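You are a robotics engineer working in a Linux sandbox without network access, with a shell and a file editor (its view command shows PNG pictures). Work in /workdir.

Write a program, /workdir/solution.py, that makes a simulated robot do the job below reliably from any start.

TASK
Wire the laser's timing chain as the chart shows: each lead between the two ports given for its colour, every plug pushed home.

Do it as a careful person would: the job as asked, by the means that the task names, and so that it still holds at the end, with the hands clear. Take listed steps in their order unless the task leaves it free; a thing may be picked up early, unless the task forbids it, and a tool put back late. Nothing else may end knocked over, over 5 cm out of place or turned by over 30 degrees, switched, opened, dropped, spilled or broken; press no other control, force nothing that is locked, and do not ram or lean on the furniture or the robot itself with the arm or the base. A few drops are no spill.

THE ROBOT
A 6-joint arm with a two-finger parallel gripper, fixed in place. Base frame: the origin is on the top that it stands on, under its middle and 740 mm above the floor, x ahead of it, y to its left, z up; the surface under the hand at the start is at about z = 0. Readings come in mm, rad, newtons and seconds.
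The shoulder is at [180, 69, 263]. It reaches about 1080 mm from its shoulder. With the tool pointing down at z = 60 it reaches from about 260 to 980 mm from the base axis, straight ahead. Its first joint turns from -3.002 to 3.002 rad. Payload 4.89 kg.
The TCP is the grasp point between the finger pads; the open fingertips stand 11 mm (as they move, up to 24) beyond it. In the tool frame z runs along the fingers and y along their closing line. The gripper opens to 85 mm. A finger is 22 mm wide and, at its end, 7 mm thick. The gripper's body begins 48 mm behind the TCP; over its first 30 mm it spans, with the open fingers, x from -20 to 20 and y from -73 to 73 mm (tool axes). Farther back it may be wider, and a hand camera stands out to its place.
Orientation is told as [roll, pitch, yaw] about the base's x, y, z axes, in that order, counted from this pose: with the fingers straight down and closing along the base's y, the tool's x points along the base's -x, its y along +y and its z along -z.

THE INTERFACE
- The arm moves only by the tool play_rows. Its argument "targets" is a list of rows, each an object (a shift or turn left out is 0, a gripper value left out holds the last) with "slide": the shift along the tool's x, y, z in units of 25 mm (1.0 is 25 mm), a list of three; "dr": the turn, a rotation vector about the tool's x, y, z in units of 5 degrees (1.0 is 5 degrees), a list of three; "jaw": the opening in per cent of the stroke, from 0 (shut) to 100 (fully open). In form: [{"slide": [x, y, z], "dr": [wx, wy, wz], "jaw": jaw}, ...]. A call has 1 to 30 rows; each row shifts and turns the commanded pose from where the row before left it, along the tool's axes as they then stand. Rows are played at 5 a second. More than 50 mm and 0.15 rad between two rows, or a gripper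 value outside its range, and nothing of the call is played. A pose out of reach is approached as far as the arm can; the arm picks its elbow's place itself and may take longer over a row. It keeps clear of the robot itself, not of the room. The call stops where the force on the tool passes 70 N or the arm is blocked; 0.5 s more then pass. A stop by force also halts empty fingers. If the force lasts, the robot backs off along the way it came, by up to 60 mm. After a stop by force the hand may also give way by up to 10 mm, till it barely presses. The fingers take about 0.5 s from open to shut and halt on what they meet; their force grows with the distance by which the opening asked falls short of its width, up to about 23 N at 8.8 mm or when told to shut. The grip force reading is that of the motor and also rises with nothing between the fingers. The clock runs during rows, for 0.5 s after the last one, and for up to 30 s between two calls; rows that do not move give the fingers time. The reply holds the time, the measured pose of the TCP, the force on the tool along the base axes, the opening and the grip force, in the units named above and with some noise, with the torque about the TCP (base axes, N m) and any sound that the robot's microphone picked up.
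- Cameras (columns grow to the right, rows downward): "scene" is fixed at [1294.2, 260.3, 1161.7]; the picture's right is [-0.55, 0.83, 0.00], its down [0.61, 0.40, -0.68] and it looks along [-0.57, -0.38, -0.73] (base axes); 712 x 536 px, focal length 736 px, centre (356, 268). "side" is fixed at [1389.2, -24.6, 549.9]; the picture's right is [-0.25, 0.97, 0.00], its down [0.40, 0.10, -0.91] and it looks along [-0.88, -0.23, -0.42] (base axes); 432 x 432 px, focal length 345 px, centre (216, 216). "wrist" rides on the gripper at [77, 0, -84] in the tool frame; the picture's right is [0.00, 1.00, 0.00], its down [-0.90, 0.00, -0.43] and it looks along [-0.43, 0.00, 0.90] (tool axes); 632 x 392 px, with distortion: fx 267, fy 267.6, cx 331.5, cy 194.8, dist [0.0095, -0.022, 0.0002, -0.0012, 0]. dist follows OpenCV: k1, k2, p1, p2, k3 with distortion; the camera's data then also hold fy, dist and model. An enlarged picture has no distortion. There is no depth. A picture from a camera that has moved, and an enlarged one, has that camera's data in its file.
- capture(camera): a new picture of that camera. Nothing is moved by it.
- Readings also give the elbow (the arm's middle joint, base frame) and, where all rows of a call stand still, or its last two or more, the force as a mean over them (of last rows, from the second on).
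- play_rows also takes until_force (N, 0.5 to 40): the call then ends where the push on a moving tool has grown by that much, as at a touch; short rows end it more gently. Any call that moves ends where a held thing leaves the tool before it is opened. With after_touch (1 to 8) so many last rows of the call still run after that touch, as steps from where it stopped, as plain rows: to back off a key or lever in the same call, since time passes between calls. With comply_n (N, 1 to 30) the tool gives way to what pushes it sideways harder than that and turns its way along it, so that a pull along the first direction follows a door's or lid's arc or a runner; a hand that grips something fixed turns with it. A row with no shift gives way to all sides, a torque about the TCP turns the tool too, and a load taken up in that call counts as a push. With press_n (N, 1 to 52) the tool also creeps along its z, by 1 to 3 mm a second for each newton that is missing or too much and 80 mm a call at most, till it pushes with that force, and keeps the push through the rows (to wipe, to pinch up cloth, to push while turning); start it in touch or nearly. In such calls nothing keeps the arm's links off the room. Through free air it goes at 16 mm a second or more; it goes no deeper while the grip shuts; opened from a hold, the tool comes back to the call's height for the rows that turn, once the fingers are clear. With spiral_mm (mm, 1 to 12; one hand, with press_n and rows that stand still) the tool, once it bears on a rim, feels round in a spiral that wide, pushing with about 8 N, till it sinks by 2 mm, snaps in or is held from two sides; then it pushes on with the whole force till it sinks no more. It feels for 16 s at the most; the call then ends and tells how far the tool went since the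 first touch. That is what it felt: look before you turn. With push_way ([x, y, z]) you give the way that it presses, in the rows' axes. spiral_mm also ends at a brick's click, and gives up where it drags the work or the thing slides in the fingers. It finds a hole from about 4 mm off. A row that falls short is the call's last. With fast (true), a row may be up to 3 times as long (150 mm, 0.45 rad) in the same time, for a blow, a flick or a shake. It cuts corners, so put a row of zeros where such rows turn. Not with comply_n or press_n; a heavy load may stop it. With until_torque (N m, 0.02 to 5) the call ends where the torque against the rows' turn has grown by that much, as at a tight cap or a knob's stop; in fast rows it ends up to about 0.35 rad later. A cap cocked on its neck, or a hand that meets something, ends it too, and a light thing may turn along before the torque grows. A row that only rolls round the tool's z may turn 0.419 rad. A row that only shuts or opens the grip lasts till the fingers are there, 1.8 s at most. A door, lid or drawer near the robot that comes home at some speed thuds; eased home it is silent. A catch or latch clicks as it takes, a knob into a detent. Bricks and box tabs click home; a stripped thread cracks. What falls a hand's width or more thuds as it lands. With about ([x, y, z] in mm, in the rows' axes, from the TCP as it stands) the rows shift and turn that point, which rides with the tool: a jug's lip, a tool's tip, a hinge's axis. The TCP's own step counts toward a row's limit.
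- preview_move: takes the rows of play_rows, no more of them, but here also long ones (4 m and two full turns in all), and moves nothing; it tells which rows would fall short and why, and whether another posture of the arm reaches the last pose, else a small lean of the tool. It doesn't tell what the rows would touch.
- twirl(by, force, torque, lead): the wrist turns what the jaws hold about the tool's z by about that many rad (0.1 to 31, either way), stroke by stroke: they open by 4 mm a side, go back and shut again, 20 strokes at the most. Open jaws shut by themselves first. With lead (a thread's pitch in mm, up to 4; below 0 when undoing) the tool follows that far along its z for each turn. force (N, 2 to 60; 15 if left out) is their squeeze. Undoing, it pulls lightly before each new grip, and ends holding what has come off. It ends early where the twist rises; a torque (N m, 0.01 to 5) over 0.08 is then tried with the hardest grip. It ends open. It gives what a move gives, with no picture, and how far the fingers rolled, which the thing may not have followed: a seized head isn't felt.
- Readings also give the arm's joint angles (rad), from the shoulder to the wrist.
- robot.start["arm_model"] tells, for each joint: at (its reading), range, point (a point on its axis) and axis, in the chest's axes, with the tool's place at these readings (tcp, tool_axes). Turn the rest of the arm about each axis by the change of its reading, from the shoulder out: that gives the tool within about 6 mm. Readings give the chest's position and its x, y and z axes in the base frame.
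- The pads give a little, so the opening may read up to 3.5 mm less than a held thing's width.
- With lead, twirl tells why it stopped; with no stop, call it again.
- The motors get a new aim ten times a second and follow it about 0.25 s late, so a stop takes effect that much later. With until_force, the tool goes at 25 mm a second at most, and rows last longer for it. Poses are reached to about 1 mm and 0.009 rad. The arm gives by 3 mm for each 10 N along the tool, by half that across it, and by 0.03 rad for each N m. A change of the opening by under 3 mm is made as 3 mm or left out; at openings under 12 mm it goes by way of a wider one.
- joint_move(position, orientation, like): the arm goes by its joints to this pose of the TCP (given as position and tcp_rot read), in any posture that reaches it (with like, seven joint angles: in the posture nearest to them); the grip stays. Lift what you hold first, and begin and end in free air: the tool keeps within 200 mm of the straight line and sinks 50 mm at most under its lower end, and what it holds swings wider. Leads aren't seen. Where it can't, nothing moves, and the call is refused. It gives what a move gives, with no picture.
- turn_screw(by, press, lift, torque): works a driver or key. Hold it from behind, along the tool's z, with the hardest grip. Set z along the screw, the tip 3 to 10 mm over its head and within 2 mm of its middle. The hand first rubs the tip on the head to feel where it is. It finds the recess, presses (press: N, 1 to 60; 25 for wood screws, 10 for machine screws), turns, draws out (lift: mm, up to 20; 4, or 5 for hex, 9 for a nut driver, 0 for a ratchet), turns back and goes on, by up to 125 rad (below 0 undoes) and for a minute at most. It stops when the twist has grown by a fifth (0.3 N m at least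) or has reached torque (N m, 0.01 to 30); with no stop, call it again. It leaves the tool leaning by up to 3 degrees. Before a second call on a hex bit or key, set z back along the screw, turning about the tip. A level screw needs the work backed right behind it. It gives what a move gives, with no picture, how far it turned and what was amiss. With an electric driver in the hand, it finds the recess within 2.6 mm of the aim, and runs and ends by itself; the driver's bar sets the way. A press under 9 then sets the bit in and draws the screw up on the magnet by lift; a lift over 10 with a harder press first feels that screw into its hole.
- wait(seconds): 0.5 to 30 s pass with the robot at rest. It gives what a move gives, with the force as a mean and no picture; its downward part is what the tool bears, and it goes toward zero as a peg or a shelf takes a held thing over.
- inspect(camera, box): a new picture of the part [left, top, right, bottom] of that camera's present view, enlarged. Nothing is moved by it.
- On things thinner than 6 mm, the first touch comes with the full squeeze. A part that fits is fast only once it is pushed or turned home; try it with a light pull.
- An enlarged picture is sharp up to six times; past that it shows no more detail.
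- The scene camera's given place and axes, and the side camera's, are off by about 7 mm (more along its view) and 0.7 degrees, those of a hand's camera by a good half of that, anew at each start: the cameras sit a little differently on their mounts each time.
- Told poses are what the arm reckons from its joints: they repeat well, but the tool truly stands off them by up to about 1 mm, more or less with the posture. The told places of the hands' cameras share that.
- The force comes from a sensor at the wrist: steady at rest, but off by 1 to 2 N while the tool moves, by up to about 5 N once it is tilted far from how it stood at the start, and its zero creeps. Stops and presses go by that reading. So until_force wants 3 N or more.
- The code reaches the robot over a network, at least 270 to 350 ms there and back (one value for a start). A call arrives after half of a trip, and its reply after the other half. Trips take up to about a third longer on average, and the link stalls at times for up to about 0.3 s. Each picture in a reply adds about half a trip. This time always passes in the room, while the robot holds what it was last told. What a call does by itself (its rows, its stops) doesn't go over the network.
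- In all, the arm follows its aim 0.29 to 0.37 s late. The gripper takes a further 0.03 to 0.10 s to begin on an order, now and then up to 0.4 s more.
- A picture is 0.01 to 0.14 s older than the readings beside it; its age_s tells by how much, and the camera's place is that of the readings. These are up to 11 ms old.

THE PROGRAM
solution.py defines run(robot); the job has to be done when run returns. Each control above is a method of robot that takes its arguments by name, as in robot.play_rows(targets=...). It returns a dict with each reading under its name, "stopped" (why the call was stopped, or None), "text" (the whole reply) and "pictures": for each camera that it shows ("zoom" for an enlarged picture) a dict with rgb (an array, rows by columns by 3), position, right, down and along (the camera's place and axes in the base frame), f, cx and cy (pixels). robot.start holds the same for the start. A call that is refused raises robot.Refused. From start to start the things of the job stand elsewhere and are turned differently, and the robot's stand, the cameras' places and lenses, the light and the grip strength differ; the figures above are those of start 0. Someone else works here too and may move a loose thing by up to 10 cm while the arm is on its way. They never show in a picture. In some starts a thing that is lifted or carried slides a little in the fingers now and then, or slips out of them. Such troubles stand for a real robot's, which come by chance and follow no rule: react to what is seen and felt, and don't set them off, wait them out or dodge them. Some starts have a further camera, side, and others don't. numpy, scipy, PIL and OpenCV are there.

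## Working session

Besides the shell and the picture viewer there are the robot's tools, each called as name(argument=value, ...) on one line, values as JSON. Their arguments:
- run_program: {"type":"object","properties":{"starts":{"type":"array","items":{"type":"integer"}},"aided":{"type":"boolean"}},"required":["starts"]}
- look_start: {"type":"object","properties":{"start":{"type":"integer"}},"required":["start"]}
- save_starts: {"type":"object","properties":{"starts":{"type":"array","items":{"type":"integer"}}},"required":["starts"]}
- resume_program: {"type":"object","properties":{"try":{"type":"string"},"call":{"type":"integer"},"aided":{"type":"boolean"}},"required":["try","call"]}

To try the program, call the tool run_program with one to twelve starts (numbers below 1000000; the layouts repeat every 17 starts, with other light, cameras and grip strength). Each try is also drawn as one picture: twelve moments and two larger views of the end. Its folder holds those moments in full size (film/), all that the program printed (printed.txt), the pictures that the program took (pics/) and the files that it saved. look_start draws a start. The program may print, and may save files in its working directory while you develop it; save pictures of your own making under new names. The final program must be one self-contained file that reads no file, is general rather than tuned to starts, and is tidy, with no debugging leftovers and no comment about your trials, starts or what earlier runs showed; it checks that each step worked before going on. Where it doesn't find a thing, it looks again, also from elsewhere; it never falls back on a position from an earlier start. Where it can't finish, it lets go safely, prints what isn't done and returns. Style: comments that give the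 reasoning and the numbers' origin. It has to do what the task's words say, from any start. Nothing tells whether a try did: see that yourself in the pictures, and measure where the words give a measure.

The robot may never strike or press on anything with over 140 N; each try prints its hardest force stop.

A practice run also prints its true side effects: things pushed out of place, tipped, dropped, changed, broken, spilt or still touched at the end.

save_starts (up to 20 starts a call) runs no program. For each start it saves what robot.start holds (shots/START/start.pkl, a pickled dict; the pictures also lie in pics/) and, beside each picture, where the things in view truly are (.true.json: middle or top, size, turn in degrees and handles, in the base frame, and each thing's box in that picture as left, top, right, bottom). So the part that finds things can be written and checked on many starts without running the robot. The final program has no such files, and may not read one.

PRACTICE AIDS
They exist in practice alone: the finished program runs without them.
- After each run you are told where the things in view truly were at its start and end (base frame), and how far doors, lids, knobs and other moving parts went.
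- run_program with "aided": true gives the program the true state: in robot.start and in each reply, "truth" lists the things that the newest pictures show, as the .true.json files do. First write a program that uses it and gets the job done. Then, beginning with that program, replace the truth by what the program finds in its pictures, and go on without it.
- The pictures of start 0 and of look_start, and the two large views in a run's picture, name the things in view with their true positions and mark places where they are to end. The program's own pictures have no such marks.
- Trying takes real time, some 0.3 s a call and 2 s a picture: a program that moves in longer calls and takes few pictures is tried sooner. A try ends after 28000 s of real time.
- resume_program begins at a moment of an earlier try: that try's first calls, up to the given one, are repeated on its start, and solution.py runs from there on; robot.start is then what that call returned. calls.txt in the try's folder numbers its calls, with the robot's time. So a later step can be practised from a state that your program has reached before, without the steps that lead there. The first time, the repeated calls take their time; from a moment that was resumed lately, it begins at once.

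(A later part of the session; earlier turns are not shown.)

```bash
                   and (COLOURS[port] == plug.colour or plug.colour == "white") for port in self.bench.filled)

    def seated(self, port, out=0.0):
        """The plug in this port, so far from home."""
        normal = self.bench.panel(port).axes[1]
        return Plug(COLOURS[port], self.bench.port(port) + normal * (out - PIN_END), -normal)

    def leads_at(self, points):
        """The layers of `mark_leads` at these points, from the newest picture that shows them."""
        for view in self.views:
            if view.shows(pixels := view.project(points)).all():
                return sample(view.leads, pixels)
        return np.full((len(points), 2), 0.02)

    def crowding(self, pose, opening, place, direction, radius):
        """How much of the room under and between the fingers is taken by other things than this round one, 0 to 1."""
        reach = opening / 2 + FINGER_THICKNESS
        # The pads' ends, and their backs as far as these can't just shoulder a plug aside.
        points = pose.to_base(np.concatenate([grid(np.arange(-11, 14, 2), np.linspace(1 - reach, reach - 1, 27), [FINGER_END]),
                                              grid(np.arange(-7, 8, 2), [-reach - 3, -reach - 1, reach + 1, reach + 3], [17])]))
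        points = points[np.abs((points - place) @ np.cross(UP, direction)) > radius + 2]
        cables, plugs = self.leads_at(points * [1, 1, 0] + radius * UP).T
        return np.where(points[:, 2] < 2 * CABLE_RADIUS - 0.7, cables, plugs * (points[:, 2] < 2 * PLUG_RADIUS - 1.5)).mean()

    # ---- planning

    def at_port(self, port, held, roll, gap, offset=(0.0, 0.0, 0.0)):
        """The pose with the held plug's tip so far before the port, and shifted by (u, n, z)."""
        panel = self.bench.panel(port)
        return posing(held, self.bench.port(port) + np.add(offset, [0, gap, 0]) @ panel.axes, panel.inward, roll=roll)

    def docks(self, port, held, slack=0.0):
        """Ways to bring a held plug home, the roomy ones first: (cost, entry, just before the port, home)."""
        arm = self.arm
        for (tight, leeway), roll in itertools.product(((0, 6), (3, -slack)), ROLLS):
            home = self.at_port(port, held, deg(roll), -PIN_END)
            for cost, gap, offset in ENTRIES if arm.is_clear([home], 2.5 - slack / 3, leeway) else ():
                before, entry = (self.at_port(port, held, deg(roll), gap, shift) for shift in ((0, 0, 0), offset))
                if arm.is_clear(steps_along(entry, [entry, before], 25.0, 1.0), 4 - slack / 3, leeway):
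                    yield tight + abs(roll) / 10 + cost, entry, before, home

    def docking_cost(self, port, hold):
        key = port, hold, frozenset(other for other in self.bench.filled if self.are_neighbours(port, other))
        if key not in self.docking:
            self.docking[key] = next(self.docks(port, hold.plug(COLOURS[port])), [math.inf])[0]
        return self.docking[key]

    def are_neighbours(self, port, other):
        return math.dist(self.bench.port(port), self.bench.port(other)) < 190

    def way_in(self, port, held, via, slack):
        """A way by these poses that ends with the held plug just before the port, from where it can go home; or None."""
        for _, entry, before, home in itertools.islice(self.docks(port, held, slack), 8):
            way = self.arm.way_to(entry, via, then=[before, home])
            if way:
                return way + [before]
        return None

    def plan_order(self):
        """Find the ports that the hand can get at, and those that it needs their neighbours' room for."""
        def cost(port, filled):
            self.bench.filled = filled
            return next((hold.cost + cost for hold in HOLDS if (cost := self.docking_cost(port, hold)) < math.inf), 99)

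        alone = {port: cost(port, set()) for port in COLOURS}
        self.waits = {port: set() for port in COLOURS if alone[port] < 99}
        losses = {(port, other): cost(port, {other}) - alone[port]
                  for port, other in itertools.permutations(self.waits, 2) if self.are_neighbours(port, other)}
        self.bench.filled = set()
        for (port, other), loss in losses.items():
            if loss > max(losses[other, port], 1.5):
                self.waits[other].add(port)
        note("costs", {port: round(cost, 1) for port, cost in alone.items() if cost}, {port: waits for port, waits in self.waits.items() if waits})

    def wanted(self, port):
        return port in self.waits and port not in self.bench.filled and self.failures[COLOURS[port]] < MOST_TRIES

    def open_ports(self, colour):
        """The ports to fill now. A lead isn't begun while its other end would have to lie about and get buried."""
        ports = list(filter(self.wanted, CHART[colour]))
        return [] if any(self.wanted(other) and other not in ports for port in ports for other in self.waits[port]) else ports

    def grasps(self, plug, port):
        """Ways to take this plug where it lies and bring it to this port, the best first: (cost, hold, pose, opening)."""
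        tip = plug.tip + UP * max(PLUG_RADIUS - plug.middle[2], 0)
        for cost, hold, yaw, roll in GRASPS:
            pose = posing(hold.plug(plug.colour), tip, plug.heading, plug.pitch, deg(roll))
            pose, opening = swung(pose, plug.at(hold.back - 9), deg(yaw)), opening_for(PLUG_RADIUS, yaw)
            if self.crowding(pose, opening, tip, plug.axis, PLUG_RADIUS) < 0.03 and self.docking_cost(port, hold) < math.inf \
                    and self.can_come_down(pose, opening) and (hold.sink == DEEP or self.is_bare(plug, hold)):
                yield cost, hold, pose, opening

    def can_come_down(self, pose, opening):
        return all(pose.apart(other) > 6 for other in self.missed) \
            and self.arm.is_clear([pose.moved(UP * up) for up in (0, 20, 40, 60)], 3.5, 2, opening)

    def is_bare(self, plug, hold):
        """Whether no cable lies across the barrel where this hold takes it."""
        if plug.view is None:
            return True
        span = np.arange(max(hold.back - 22, COLLAR_END + 2), hold.back + 4, 2.0)
        tints = chroma(sample(blur(plug.view.rgb, 1.0), plug.view.project(plug.at(span))))
        return np.abs(tints - np.median(tints.real) - 1j * np.median(tints.imag)).max() < 0.4

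    def is_awkward(self, plug):
        return any(other.colour == plug.colour and math.dist(other.tip, plug.tip) < 6 for other in self.awkward)

    def choose(self):
        """The plug to take next and its port, or None if no wanted plug is known."""
        options = []
        for plug in self.loose:
            mates = [other for other in self.loose if other.colour == plug.colour and other is not plug]
            # A lead that lies on this one would be dragged along, so it comes first.
            covered = any(len(self.open_ports(colour)) == 2 for other in [plug] + mates for colour in other.under)
            for port in self.open_ports(plug.colour):
                grasp, place = not self.is_awkward(plug) and next(self.grasps(plug, port), None), self.bench.port(port)
                # Plugs near the panels come first, as wired leads would cover them; a begun lead is finished.
                cost = self.bench.distance(plug.tip, 500) + 0.2 * math.dist(plug.tip, place) + (15 * grasp[0] if grasp else 200) \
                    + 250 * covered - 700 * any(other in self.bench.filled for other in CHART[plug.colour]) \
                    + 60 * max(self.failures[plug.colour] - 2, 0)
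                for mate in mates:
                    # A lead is a springy hairpin. Unless the move opens it, it drives the other plug under this one.
                    side = np.cross(UP, plug.axis + mate.axis + 1e-3)
                    opening = (place - mate.tip) @ unit(side) * np.sign((plug.middle - mate.middle) @ side)
                    cost += np.clip(90 - opening, 0, 200) * (math.dist(plug.tip, mate.tip) < 130)
                options.append((cost, plug, port))
        return min(options, key=lambda option: option[0])[1:] if options else None

    # ---- taking plugs

    def measure(self, plug, poses, opening):
        """Look at a loose plug from two sides of these poses, ending above it; returns its exact place."""
        arm, views = self.arm, []
        for shifts in ((50, -50, 30, -30), (0,)):
            goals = [pose.moved(UP * 60 + level(pose.heading + math.pi / 2) * shift) for pose in poses for shift in shifts]
            if arm.travel(goals, clearance=3.5, jaw=opening):
                views.append(arm.look([around(plug.at(5), 14), around(plug.at(50), 14)]))
        if not views:
            return plug
        # The plug may be propped up on cables, or have been found the wrong way round.
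        pixel = plug.view.project(plug.middle)
        best = None
        for height, way in ((0, 1), (0, -1), (5, 1), (10, 1), (16, 1), (24, 1)):
            middle = plug.view.at_height(pixel, PLUG_RADIUS + height)
            guess = replace(plug, tip=middle + way * (plug.tip - plug.middle), axis=way * plug.axis)
            fitted = fit_plug(guess, views, self.cast, np.array([4, 3, 1.0 + height / 4, deg(6), deg(3 + height)]))
            if best is None or fitted.score.sum() > best.score.sum():
                best = fitted
            if best.score[:4].min() > 0.7:
                break
        note("  measured", best.middle.round(1), round(math.degrees(best.pitch), 1), len(views), best.score)
        if best.score[:4].mean() < 0.55:
            raise Mishap("the plug is not where it was seen")
        return best

    def take(self, pose, opening, play, widths):
        """Come down on a thing, at most `play` short of this pose, and shut the fingers on it."""
        arm = self.arm
        way = arm.way_to(pose.moved(UP * 40), then=[pose])
        self.missed.append(pose)
        if not way or not arm.move(way, jaw=opening):
            raise Mishap("the hand can't get there")
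        self.recent, self.spots = [], []
        if not arm.move([pose], until_force=SNAG) and arm.now.place[2] > pose.place[2] + play:
            raise Mishap("the fingers came down on something")
        arm.grip(0)
        if not widths[0] < arm.width < widths[1]:
            raise Mishap(f"the fingers shut to {arm.width} mm")
        self.missed.pop()

    def pick(self, plug, port):
        """Take a loose plug for this port; False if the hand can't get at it."""
        arm = self.arm
        first = [] if self.is_awkward(plug) else list(itertools.islice(self.grasps(plug, port), 3))
        self.awkward.append(plug)
        if not first:
            return False
        exact = self.measure(plug, [pose for _, _, pose, _ in first], first[0][3])
        hopeless = set()
        for _, hold, pose, opening in itertools.islice(self.grasps(exact, port), 40):
            above = pose.moved(UP * 55)
            if hold in hopeless or not arm.way_to(above, then=[pose]):
                continue
            if not self.way_in(port, hold.plug(plug.colour), [above], slack=0):
                hopeless.add(hold)
                continue
            note("  hold", hold, round(math.degrees(wrap(pose.heading - exact.heading))), round(math.degrees(pose.roll)))
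            self.take(pose, opening, hold.sink - 1.3, (11.0, 14.5))
            # The pads centre the plug and line it up; the rest of its place in the hand stays as it lay.
            lying = exact.in_tool(arm.now)
            axis = unit(lying.axis * [1, 0, 1])
            arm.held = Plug(plug.colour, lying.at(31.0) * [1, 0, 1] + 31.0 * axis, axis)
            self.awkward.pop()
            return True
        return False

    def pinches(self, plug):
        """Ways to take a plug anyhow, by its barrel or its cable, the best first: (pose, opening, skew, radius)."""
        options = []
        spots = [(plug.at(31.0), plug.axis, PLUG_RADIUS)] + [(*spot, CABLE_RADIUS) for spot in plug.cable[1:]]
        for (index, (place, direction, radius)), flip, skew, tilt in itertools.product(
                enumerate(spots), (0, 180), (0, 25, -25, 50, -50), (0, 15, 30)):
            # Askew to a cable, the hand can lean away from a panel that it runs along.
            pose = Pose(place, math.atan2(direction[1], direction[0]) + deg(flip + skew), deg(tilt))
            pose = pose.putting(CORNER, place * [1, 1, 0] + UP * 0.7 - (5 if tilt else 11) * level(pose.heading))
            opening = opening_for(radius, skew)
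            if opening < 45:
                cost = index + abs(skew) / 8 + tilt / 10 + flip / 180 + 150 * self.crowding(pose, opening, place, direction, radius) \
                    + sum(5 for other in self.missed if math.dist(pose.place, other.place) < 20)
                options.append((cost, pose, opening, skew, radius))
        return (option[1:] for option in sorted(options, key=lambda option: option[0]) if self.can_come_down(*option[1:3]))

    def clearings(self, plug, port, bend):
        """Swings (angle, how much nearer) about the bend that bring a plug to where it can be taken, the best first.

        A leg that is only drawn back springs forward again. Swung aside about the bend, it stays.
        """
        fixed = [self.bench.port(other) for other in CHART[plug.colour] if other in self.bench.filled]
        earlier = [other.tip for other in self.awkward if other.colour == plug.colour]
        options = []
        for angle, nearer in grid([-100, -75, -55, -40, -28, -18, 18, 28, 40, 55, 75, 100], [0, 40]):
            moved = swung(Pose(plug.tip + nearer * unit(bend - plug.tip), plug.heading), bend, deg(angle))
            laid = Plug(plug.colour, moved.place, level(moved.heading))
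            u, n, _ = self.bench.row.to_local(laid.tip)
            # The leads lay within these bounds to begin with, so the bench reaches that far; they are 550 mm long.
            if -400 < u < 400 and 70 < n < 420 and all(math.dist(laid.tip, place) < 420 for place in fixed):
                grasp = posing(HOLDS[0].plug(plug.colour), laid.tip, laid.heading)
                room = min(self.bench.distance(laid.middle), self.arm.leeway([grasp, grasp.moved(UP * 60)]).min() + 100, 140)
                crowding = self.leads_at(laid.middle + grid(*[np.arange(-36, 37, 3)] * 2, [0]))[:, 0].mean()
                opening = min([math.dist(laid.tip, place) for place in fixed] + [200])
                cost = abs(abs(angle) - 35) / 25 + nearer / 40 - room / 25 - opening / 50 + 30 * crowding \
                    + math.dist(laid.tip, self.bench.port(port)) / 300 + sum(2 for tip in earlier if math.dist(tip, laid.tip) < 50)
                options.append((cost, deg(angle), nearer, laid))
        options.sort(key=lambda option: option[0])
        return ([option[1:3] for option in options[:12] if any(self.grasps(option[3], port))]
                or [option[1:3] for option in options])[:6]

    def lay_out(self, plug, port):
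        """Take a plug that can't go to its port as it lies, and lay it down in the open."""
        arm = self.arm
        end, direction = plug.cable[-1] if plug.cable else (plug.at(BOOT_END), plug.axis)
        bend = end - direction * (LEG - BOOT_END - 10 * len(plug.cable))
        clearings = self.clearings(plug, port, bend)
        for pose, opening, skew, radius in itertools.islice(self.pinches(plug), 12):
            # If there is room, draw the plug out from under what lies on it; then lift it over the other leads.
            back = unit((bend - pose.place) * [1, 1, 0])
            drawn = pose.moved(50 * back + 5 * UP)
            drawn = drawn if plug.under and self.can_come_down(drawn, opening) else pose
            for angle, nearer in clearings:
                goal = swung(pose.moved(nearer * back + 2 * UP, heading=-deg(skew)), bend, angle)
                start, lifted, above = arm.unwound([pose, drawn.moved(55 * UP), goal.moved(55 * UP)])
                if abs(above.heading - start.heading - angle + deg(skew)) > 1 or not self.can_come_down(goal, opening):
                    continue
                way = arm.route(lifted, above)
                way = way and [drawn, lifted] + way + [goal]
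                if way and arm.way_to(pose.moved(UP * 40), then=[pose] + way):
                    note("  laying", self.bench.row.to_local(pose.place).round(), "to", self.bench.row.to_local(goal.place).round(), round(math.degrees(angle)), "skew", skew, "r", radius, plug.under)
                    self.take(pose, opening, radius - 0.3, (radius / 2, 2 * radius + 2.5))
                    done = arm.feel_along(way, SNAG)
                    moved = plug.in_tool(pose.moved(0, heading=-deg(skew))).in_base(arm.now)
                    self.loose = [moved if other is plug else other for other in self.loose]
                    if not done:
                        raise Mishap("the lead is caught")
                    return self.let_go()
        self.failures[plug.colour] += 2
        raise Mishap("neither the plug nor its cable can be reached")

    def let_go(self):
        """Open the fingers and draw them off."""
        arm = self.arm
        opening = max(OPEN, arm.width + 6 * (arm.reading["gripper_force"] > 5))
        arm.grip(opening)
        arm.held = None
        now, along = arm.now, self.bench.row.axes[0]
        back, off = -level(now.heading), now.moved(-22 * now.axes[:, 2])
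        ways = [[off, off.moved(shift)] for shift in (40 * UP + 10 * back, 40 * UP, 15 * UP + 60 * along)]
        ways += [[now.moved(60 * UP)], [off], [now.moved(-12 * now.axes[:, 2])]]
        clearance, leeway = min(arm.clearance([now], opening)[0] - 1, 3), min(arm.leeway([now])[0] - 4, 0)
        for way in ways:
            if arm.is_clear(steps_along(now, way, 15.0, 1.0), clearance, leeway, opening) and arm.reaches(way):
                arm.move(way, step=15)
                return

    def put_down(self):
        """Lower whatever the fingers hold onto the bench, away from the panels, and let go."""
        arm, axes = self.arm, self.bench.row.axes
        now = arm.now
        if arm.width > 1 and arm.reading["gripper_force"] > 5 and now.to_base(CORNER)[2] > 15:
            out = max(130 - self.bench.row.to_local(now.place)[1], 0)
            for u, n in ((0, out), (100, out), (200, out), (0, 0)):
                over = replace(now, roll=0.0).moved([u, n, 0] @ axes)
                down = over.moved(UP * (5 - over.to_base(CORNER)[2]))
                way = arm.is_clear([over, down], 4) and arm.way_to(over, then=[down])
                if way:
                    arm.feel_along(way + [down], SNAG)
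                    break
        self.let_go()

    # ---- plugging in

    def carry(self, port, lift):
        """Bring the held plug to just before its port."""
        arm = self.arm
        way = self.way_in(port, arm.held, [arm.now.moved(lift)], slack=5)
        if not way:
            raise Mishap("the port can't be reached with the plug held so")
        if not arm.feel_along(way, SNAG):
            raise Mishap("the lead is caught" if arm.width > 11 else "the plug slipped out of the fingers")

EOF
sed -n '/    def see_held/,/    def sits/p' old/parts_v2/70_job.py | sed '$d' >> parts/70_job.py
cat >> parts/70_job.py <<'EOF'
    def stands_out(self, port):
        """How far from home the hand camera, from where it is, sees the plug in this port; None if it doesn't see it."""
        home = self.seated(port)
        view = self.arm.look([around(home.at(5), 14), around(home.at(55), 14)])
        keep("seated", self, view, home)
        for out in (0.0, 6.0):
            plug = fit_plug(self.seated(port, out), [view], self.cast, np.array([4, 1, 0.4, deg(2), deg(1 + out / 2)]))
            note("  sits", port, ((plug.tip - home.tip) @ self.bench.panel(port).axes.T).round(1), plug.score)
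            if plug.score[:4].mean() > 0.5 and plug.score[2] > 0.3:
                return (home.tip - plug.tip) @ home.axis
        return None

    def check(self, port, from_here=False):
        """How far the plug in this port stands out, or None if it isn't there. Cables may hide it from some sides."""
        arm, middle, inward = self.arm, self.seated(port).middle, self.bench.panel(port).inward
        outs = [self.stands_out(port)] if from_here else []
        for aside, elevation in ((0, 62), (-35, 55), (-65, 50), (25, 60), (-85, 40)):
            seen = [out for out in outs if out is not None]
            if seen and (abs(seen[-1]) < HOME or len(seen) > 1):
                break
            if arm.travel((arm.viewpoint(middle, inward + deg(aside), deg(elevation), distance, deg(8))
                           for distance in (200, 250, 300)), clearance=10):
                outs.append(self.stands_out(port))
        return min((out for out in outs if out is not None), key=abs, default=None)

    def push_again(self, port, out):
        """Take a plug that stands out of its port by so much where it is, and push it on."""
        arm = self.arm
        for hold in HOLDS:
            held = hold.plug(COLOURS[port])
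            for *_, home in itertools.islice(self.docks(port, held), 1):
                pose = self.at_port(port, held, home.roll, out - PIN_END)
                off = pose.moved(-22 * pose.axes[:, 2])
                way = arm.is_clear([off], 2.5) and arm.way_to(off, then=[pose, home])
                if way and arm.move(way, jaw=OPEN + 3) and arm.move([pose], until_force=SNAG):
                    arm.grip(0)
                    arm.held = held
                    if arm.width > 11:
                        self.push(port, entered=True)
                    return self.let_go()

    def is_home(self, port, from_here=False):
        """Whether the plug is home in this port, if need be after another push or two."""
        out = self.check(port, from_here)
        for _ in range(2):
            if out is not None and out > HOME:
                self.bench.filled.remove(port)
                self.push_again(port, out)
                self.bench.filled.add(port)
                out = self.check(port, from_here=True)
        return out is not None and out < HOME

    def connect(self, plug, port):
        if not self.pick(plug, port):
            self.failures[plug.colour] += 0.5
            return self.lay_out(plug, port)
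        self.loose.remove(plug)
        self.plug_in(port)
        self.let_go()
        self.bench.filled.add(port)
        if not self.is_home(port, from_here=True):
            self.bench.filled.remove(port)
            raise Mishap("the plug doesn't stay in its port")

    def wire(self):
        """Fill the ports that can be filled."""
        row = self.bench.row
        lookouts = [(row.to_base([u, n, 0]), elevation) for u, n, elevation in LOOKOUTS]
        unsearched = list(lookouts)
        while any(map(self.open_ports, CHART)):
            choice = self.choose()
            begun = [colour for colour in CHART if len(self.open_ports(colour)) == 1]
            missing = not choice or any(all(plug.colour != colour for plug in self.loose) for colour in begun)
            if missing and unsearched:
                self.look_down(*unsearched.pop(0))
                continue
            if not choice:
                return
            plug, port = choice
            stale = plug.view not in self.recent
            if stale or all(math.dist(plug.at(70.0), spot) > 100 for spot in self.spots):
                self.look_down(plug.at(70.0))
                self.loose = [other for other in self.loose if not (stale and other is plug)]
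                continue
            note("==", plug.colour, port, row.to_local(plug.middle)[:2].round(), round(math.degrees(wrap(plug.heading - row.inward))), round(plug.score, 2), plug.under or "")
            unsearched = list(lookouts)
            try:
                self.connect(plug, port)
            except Mishap as mishap:
                print(f"{plug.colour} lead to {port}: {mishap}")
                self.failures[plug.colour] += 1
                self.recent, self.spots = [], []
                self.put_down()
                unsearched.insert(0, (self.arm.now.place, 85))

    def run(self):
        self.arm.grip(OPEN)
        for u, n, elevation in LOOKOUTS[:4]:
            self.look_down(self.bench.row.to_base([u, n, 0]), elevation)
        self.plan_order()
        for _ in range(3):
            self.wire()
            # Work on one lead may have pulled another's plug out.
            lost = {port for port in self.bench.owner if port in self.bench.filled and not self.is_home(port)}
            self.bench.filled -= lost
            if not lost:
                return

    def withdraw(self):
        """Take the hand up over the open bench."""
        row = self.bench.row
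        self.arm.travel(Pose(row.to_base([u, n, 250]), row.inward) for u, n in ((0, 200), (100, 150), (100, 300)))


def run(robot):
    arm = Arm(robot)
    try:
        job = Job(arm, survey(arm))
    except Unfinished as reason:
        print(f"Not done: {reason}.")
        return
    job.run()
    job.withdraw()
    missing = [port for port in COLOURS if port not in job.bench.filled]
    print(f"Not done: no plug in {', '.join(missing)}." if missing else "All twelve plugs are home.")
EOF
python3 - <<'EOF'
p='/workdir/dev/parts/70_job.py'; s=open(p).read()
s=s.replace("MOST_TRIES = 12","HOME = 2.2   # a plug that has snapped in is seen within this of its place; one that hasn't stands out by 4.5 mm or more\nMOST_TRIES = 12")
s=s.replace("    def push(self, port):","    def push(self, port, entered=False):")
s=s.replace("if home or (forces[-1] > 12 and touch - depths[-1] < 1.2):","if home or (forces[-1] > 12 and touch - depths[-1] < 1.2 and not entered):")
open(p,'w').write(s)
p='/workdir/dev/parts/50_plugs.py'; s=open(p).read()
s=s.replace("""    view: View = None  # the picture from above that it was found in
""","""    view: View = None   # the picture from above that it was found in,
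    cable: tuple = ()   # its cable as traced there,
    under: tuple = ()   # and the colours of the leads that lie on that
""")
open(p,'w').write(s)
EOF
./build.sh empty.py; sed -i "s/find_plugs(v,k\['bench'\],k\['cast'\],CHART)/find_plugs(v,k['bench'],k['cast'])/" downs.py
cat > t15.py <<'EOF'
"""offline: docks for all layouts"""
from sol import *
import sol,pickle,time,logs
sol.note=lambda *a: print(*a)
np.set_printoptions(precision=1,suppress=True,linewidth=200)
class R: start=logs.read('021_start5')[0][2]
for L,(tx,ty,t) in {0:(100,-455,0),1:(100,-405,0),3:(95,-423,0),8:(101,-386,0),11:(48,-431,0),2:(51,-355,0),7:(96,-261,0),4:(-145,-286,-45)}.items():
    arm=Arm(R); arm.bench=Bench(Frame(tx,ty,deg(t)).shifted(445)); job=Job(arm,arm.bench); t0=time.time(); print(L,end=' '); job.plan_order()
    for port in('TRIG','CH 2'):
        print('   ',port,[(h.tilt,h.back,h.sink<DEEP,round(math.degrees(d[3].roll)),d[0]) for h in HOLDS for d in itertools.islice(job.docks(port,h.plug('red')),1)][:6],round(time.time()-t0,1))
EOF
python3 t15.py
```

```text
1800 ../solution.py
0 costs {'TRIG': 1.0} {}
    TRIG [(20, 38, False, -10, 1.0), (16, 38, False, 0, 3.0), (14, 38, False, 0, 1.5), (27, 38, False, -10, 2.0), (20, 44, False, -10, 2.0), (16, 44, False, -10, 1.0)] 0.7
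    CH 2 [(20, 38, False, 0, 0.0), (16, 38, False, 0, 0.0), (14, 38, False, 0, 0.0), (27, 38, False, 0, 1.0), (12, 38, False, 0, 0.0), (20, 44, False, 0, 1.0)] 0.8
1 costs {'TRIG': 2.0, 'CH 2': 1.0, 'CH 1': 1.0} {}
    TRIG [(20, 38, False, -10, 2.0), (16, 38, False, -10, 2.0), (14, 38, False, -10, 2.0), (27, 38, False, -20, 3.5), (20, 44, False, -10, 2.5), (16, 44, False, -10, 2.0)] 0.9
    CH 2 [(20, 38, False, 0, 1.0), (16, 38, False, 0, 1.0), (14, 38, False, 0, 1.0), (27, 38, False, -10, 2.5), (12, 38, False, 0, 1.0), (20, 44, False, 0, 1.0)] 1.1
3 costs {'TRIG': 2.0, 'CH 2': 1.0, 'CH 1': 1.0} {}
    TRIG [(20, 38, False, -10, 2.0), (16, 38, False, -10, 2.0), (14, 38, False, -10, 2.0), (27, 38, False, -10, 2.5), (20, 44, False, -10, 2.0), (16, 44, False, -10, 2.0)] 0.7
    CH 2 [(20, 38, False, 0, 1.0), (16, 38, False, 0, 1.0), (14, 38, False, 0, 1.0), (27, 38, False, 0, 1.5), (12, 38, False, 0, 0.0), (20, 44, False, 0, 1.0)] 0.9
8 costs {'TRIG': 3.0, 'CH 2': 2.0, 'CH 1': 1.0} {}
    TRIG [(20, 38, False, -20, 3.0), (16, 38, False, -10, 2.0), (14, 38, False, -10, 2.0), (20, 44, False, -20, 5.0), (16, 44, False, -10, 2.5), (14, 44, False, -10, 2.0)] 1.0
    CH 2 [(20, 38, False, -10, 2.0), (16, 38, False, 0, 1.0), (14, 38, False, 0, 1.0), (27, 38, False, -20, 3.0), (12, 38, False, 0, 1.0), (20, 44, False, -10, 2.0)] 1.2
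11 costs {'TRIG': 3.0, 'CH 2': 2.0, 'CH 1': 1.0} {}
    TRIG [(20, 38, False, -20, 3.0), (27, 38, False, -20, 3.5), (20, 44, False, -20, 3.0), (27, 32, False, -20, 3.0), (20, 50, False, -20, 3.0), (16, 50, False, -20, 3.0)] 1.2
    CH 2 [(20, 38, False, -10, 2.0), (16, 38, False, -10, 2.0), (14, 38, False, -10, 1.0), (27, 38, False, -10, 2.0), (12, 38, False, 0, 4.0), (20, 44, False, -10, 2.0)] 1.4
2 costs {'TRIG': 99, 'CH 2': 5.5, 'MONITOR': 1.0, 'CH 1': 3.0} {}
    TRIG [] 2.1
    CH 2 [(20, 38, False, -55, 5.5), (20, 44, False, -55, 6.5), (8, 38, False, 0, 4.0), (20, 50, False, -55, 6.5), (8, 44, False, 0, 4.0), (16, 50, False, -50, 6.0)] 2.9
7 costs {'TRIG': 99, 'CH 2': 8.5, 'MONITOR': 1.0, 'CH 1': 4.0} {'CH 1': {'CH 2'}}
    TRIG [] 2.3
    CH 2 [(20, 38, False, -55, 8.5), (27, 38, False, -55, 8.5), (20, 44, False, -65, 9.5), (35, 38, False, -60, 9.0), (27, 32, False, -55, 7.0), (20, 50, False, -60, 12.0)] 3.2
4 costs {'TRIG': 11.0, 'CH 2': 6.0, 'MONITOR': 1.0, 'CH 1': 3.0} {'CH 2': {'TRIG'}, 'CH 1': {'CH 2', 'TRIG'}}
    TRIG [(20, 38, False, -65, 11.0), (16, 50, False, -60, 12.0), (14, 50, False, -60, 9.0)] 2.8
    CH 2 [(20, 38, False, -50, 6.0), (27, 38, False, -50, 6.0), (20, 44, False, -50, 6.0), (27, 32, False, -50, 6.0), (20, 50, False, -50, 6.0), (16, 50, False, -50, 6.0)] 3.5
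```

```bash
cd /workdir/dev; wc -l parts/*; cat parts/10_head.py parts/20_view.py
```

```text
  107 parts/10_head.py
   76 parts/20_view.py
  216 parts/30_ports.py
  360 parts/40_arm.py
  295 parts/50_plugs.py
   74 parts/60_survey.py
  630 parts/70_job.py
 1758 total
"""Wire the laser's timing chain.

Lengths are in mm, angles in rad and forces in N, in the robot's base frame unless said otherwise.
"""
import itertools
import math
from dataclasses import dataclass, replace
from functools import cache, cached_property

import cv2
import numpy as np
from scipy.optimize import least_squares
from scipy.spatial.transform import Rotation

deg = math.radians
UP = np.array([0.0, 0.0, 1.0])

# The chart: each lead's colour and its two ports.
CHART = {
    "red": ("A", "LAMP"),
    "yellow": ("B", "Q-SWITCH"),
    "green": ("C", "GATE"),
    "blue": ("D", "TRIG"),
    "white": ("E", "CH 2"),
    "orange": ("MONITOR", "CH 1"),
}

# The instruments, measured on rectified pictures of their panels. In an instrument's own frame u runs along
# the panel (to the left as one faces it) from its middle, n out of the panel, and z up from the bench.
# name: (middle in the row's frame, width, height, ports' u, knobs' u and z)
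INSTRUMENTS = {
    "laser driver": (250.0, 210.0, 128.0, {"LAMP": 30.0, "Q-SWITCH": -30.0}, [(-75.0, 100.0)]),
    "delay generator": (0.0, 250.0, 104.0, {"A": 90.0, "B": 45.0, "C": 0.0, "D": -45.0, "E": -90.0}, [(-100.0, 83.0)]),
    "gate unit": (-205.0, 130.0, 104.0, {"GATE": 30.0, "MONITOR": -30.0}, []),
    "oscilloscope": (-395.0, 220.0, 144.0, {"CH 1": 60.0, "CH 2": 5.0, "TRIG": -50.0},
                     [(u, z) for u in (-55.0, -83.0) for z in (87.0, 113.0)]),
}
INSTRUMENT_DEPTH = 200.0
KNOB_RADIUS, KNOB_LENGTH = 7.0, 10.0
PORT_HEIGHT, HOLE_RADIUS, RING_RADIUS = 40.0, 3.25, 7.45

# A plug, measured on enlarged pictures, from its tip backward: pin, metal collar, coloured barrel, boot.
PIN_END, COLLAR_END, BARREL_END, BOOT_END = 9.0, 17.0, 41.0, 52.0
PIN_RADIUS, PLUG_RADIUS, BOOT_RADII, CABLE_RADIUS = 2.5, 6.5, (4.4, 3.2), 2.0

STROKE = 85.0
FINGER_END = 24.0  # the nearly shut fingertips stand this far beyond the TCP
FINGER_HALF_WIDTH, FINGER_THICKNESS = 11.0, 6.5
OPEN = 19.0  # the opening for taking a plug: 3 mm of play a side, and little room needed beside it


def unit(v):
    return v / np.linalg.norm(v, axis=-1, keepdims=True)


def level(heading):
    """The level direction with this heading."""
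    return np.array([math.cos(heading), math.sin(heading), 0.0])


def wrap(angle):
    return (angle + math.pi) % math.tau - math.pi


def dot(a, b):
    return np.einsum("...i,...i", a, b)


def from_box(points, middle, half):
    """Each point's distance from a box (below 0 inside)."""
    x, y, z = np.moveaxis(np.abs(points - middle) - half, -1, 0)
    deepest = np.maximum(np.maximum(x, y), z)
    return np.where(deepest < 0, deepest, np.sqrt(np.maximum(x, 0) ** 2 + np.maximum(y, 0) ** 2 + np.maximum(z, 0) ** 2))


def from_line(points, start, end):
    """Each point's distance from the line between two points."""
    points, line = points - start, np.subtract(end, start)
    return np.linalg.norm(points - np.clip(dot(points, line) / dot(line, line), 0, 1)[..., None] * line, axis=-1)


@dataclass
class Frame:
    """A place and turn on the bench, with local coordinates (u, n, z)."""
    x: float
    y: float
    turn: float

    @property
    def axes(self):
        return np.array([level(self.turn), level(self.turn + math.pi / 2), UP])

    def to_base(self, local):
        return np.asarray(local, float) @ self.axes + [self.x, self.y, 0.0]

    def to_local(self, points):
        return (np.asarray(points, float) - [self.x, self.y, 0.0]) @ self.axes.T

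    def shifted(self, u):
        return Frame(*self.to_base([u, 0.0, 0.0])[:2], self.turn)

    @property
    def inward(self):
        """The heading that points into a panel of this frame."""
        return self.turn - math.pi / 2


# ----------------------------------------------------------------------------------------------- pictures

class View:
    """A picture with its camera. `error` corrects the told camera: a turn and a shift in its own axes."""

    def __init__(self, picture, error=np.zeros(6)):
        self.rgb = picture["rgb"]
        left, _, right = np.linalg.svd([picture["right"], picture["down"], picture["along"]])
        self.told_axes, self.told_place = left @ right, np.array(picture["position"], float)
        self.focal = np.array([picture["f"], picture.get("fy", picture["f"])], float)
        self.centre = np.array([picture["cx"], picture["cy"]], float)
        self.dist = picture.get("dist")
        self.correct(error)

    def correct(self, error):
        self.axes = Rotation.from_rotvec(error[:3]).as_matrix() @ self.told_axes
        self.place = self.told_place + error[3:] @ self.told_axes

    def _distort(self, xy):
        if self.dist is None:
            return xy
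        k1, k2, p1, p2, k3 = self.dist
        x, y = xy[..., 0], xy[..., 1]
        r2 = np.minimum(x * x + y * y, 2.6)  # the polynomial folds back beyond the picture's corners
        gain = 1 + r2 * (k1 + r2 * (k2 + r2 * k3))
        return np.stack([x * gain + 2 * p1 * x * y + p2 * (r2 + 2 * x * x),
                         y * gain + p1 * (r2 + 2 * y * y) + 2 * p2 * x * y], -1)

    def project(self, points):
        local = (np.asarray(points, float) - self.place) @ self.axes.T
        return self._distort(local[..., :2] / np.maximum(local[..., 2:], 1e-3)) * self.focal + self.centre

    def ray(self, pixels):
        xy = seen = (np.asarray(pixels, float) - self.centre) / self.focal
        for _ in range(0 if self.dist is None else 20):
            xy = xy + seen - self._distort(xy)
        return unit(np.concatenate([xy, np.ones_like(xy[..., :1])], -1) @ self.axes)

    def at_height(self, pixels, z):
        """Where the rays through these pixels meet the level z."""
        ray = self.ray(pixels)
        return self.place + ray * (z - self.place[2]) / ray[..., 2:]

    def scale(self, point):
        """Pixels per mm at this point."""
        return self.focal[0] / max((point - self.place) @ self.axes[2], 1.0)

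    def shows(self, pixels, margin=0):
        height, width = self.rgb.shape[:2]
        return ((pixels >= margin) & (pixels <= np.array([width, height]) - 1 - margin)).all(-1)


def sample(image, pixels):
    """The image's values at pixels of any array shape, interpolated."""
    flat = np.clip(pixels, -10, 5000).astype(np.float32).reshape(-1, 2)
    count = len(flat)
    flat = np.resize(flat, (-(-count // 1024), 1024, 2))  # remap takes maps of limited side length only
    values = cv2.remap(image, flat, None, cv2.INTER_LINEAR, borderMode=cv2.BORDER_REPLICATE)
    return values.reshape(-1, *image.shape[2:])[:count].reshape(pixels.shape[:-1] + image.shape[2:])


def blur(image, sigma):
    return cv2.GaussianBlur(image.astype(np.float32), (0, 0), sigma)


def peaks(score, least, radius):
    """(row, column) of the local maxima of at least that score, the best first."""
    top = cv2.dilate(score, np.ones((2 * radius + 1,) * 2, np.uint8))
    found = np.argwhere((score >= top) & (score >= least))
    return found[np.argsort(-score[tuple(found.T)])]


def grid(*axes):
    return np.stack(np.meshgrid(*axes, indexing="ij"), -1).reshape(-1, len(axes))
```

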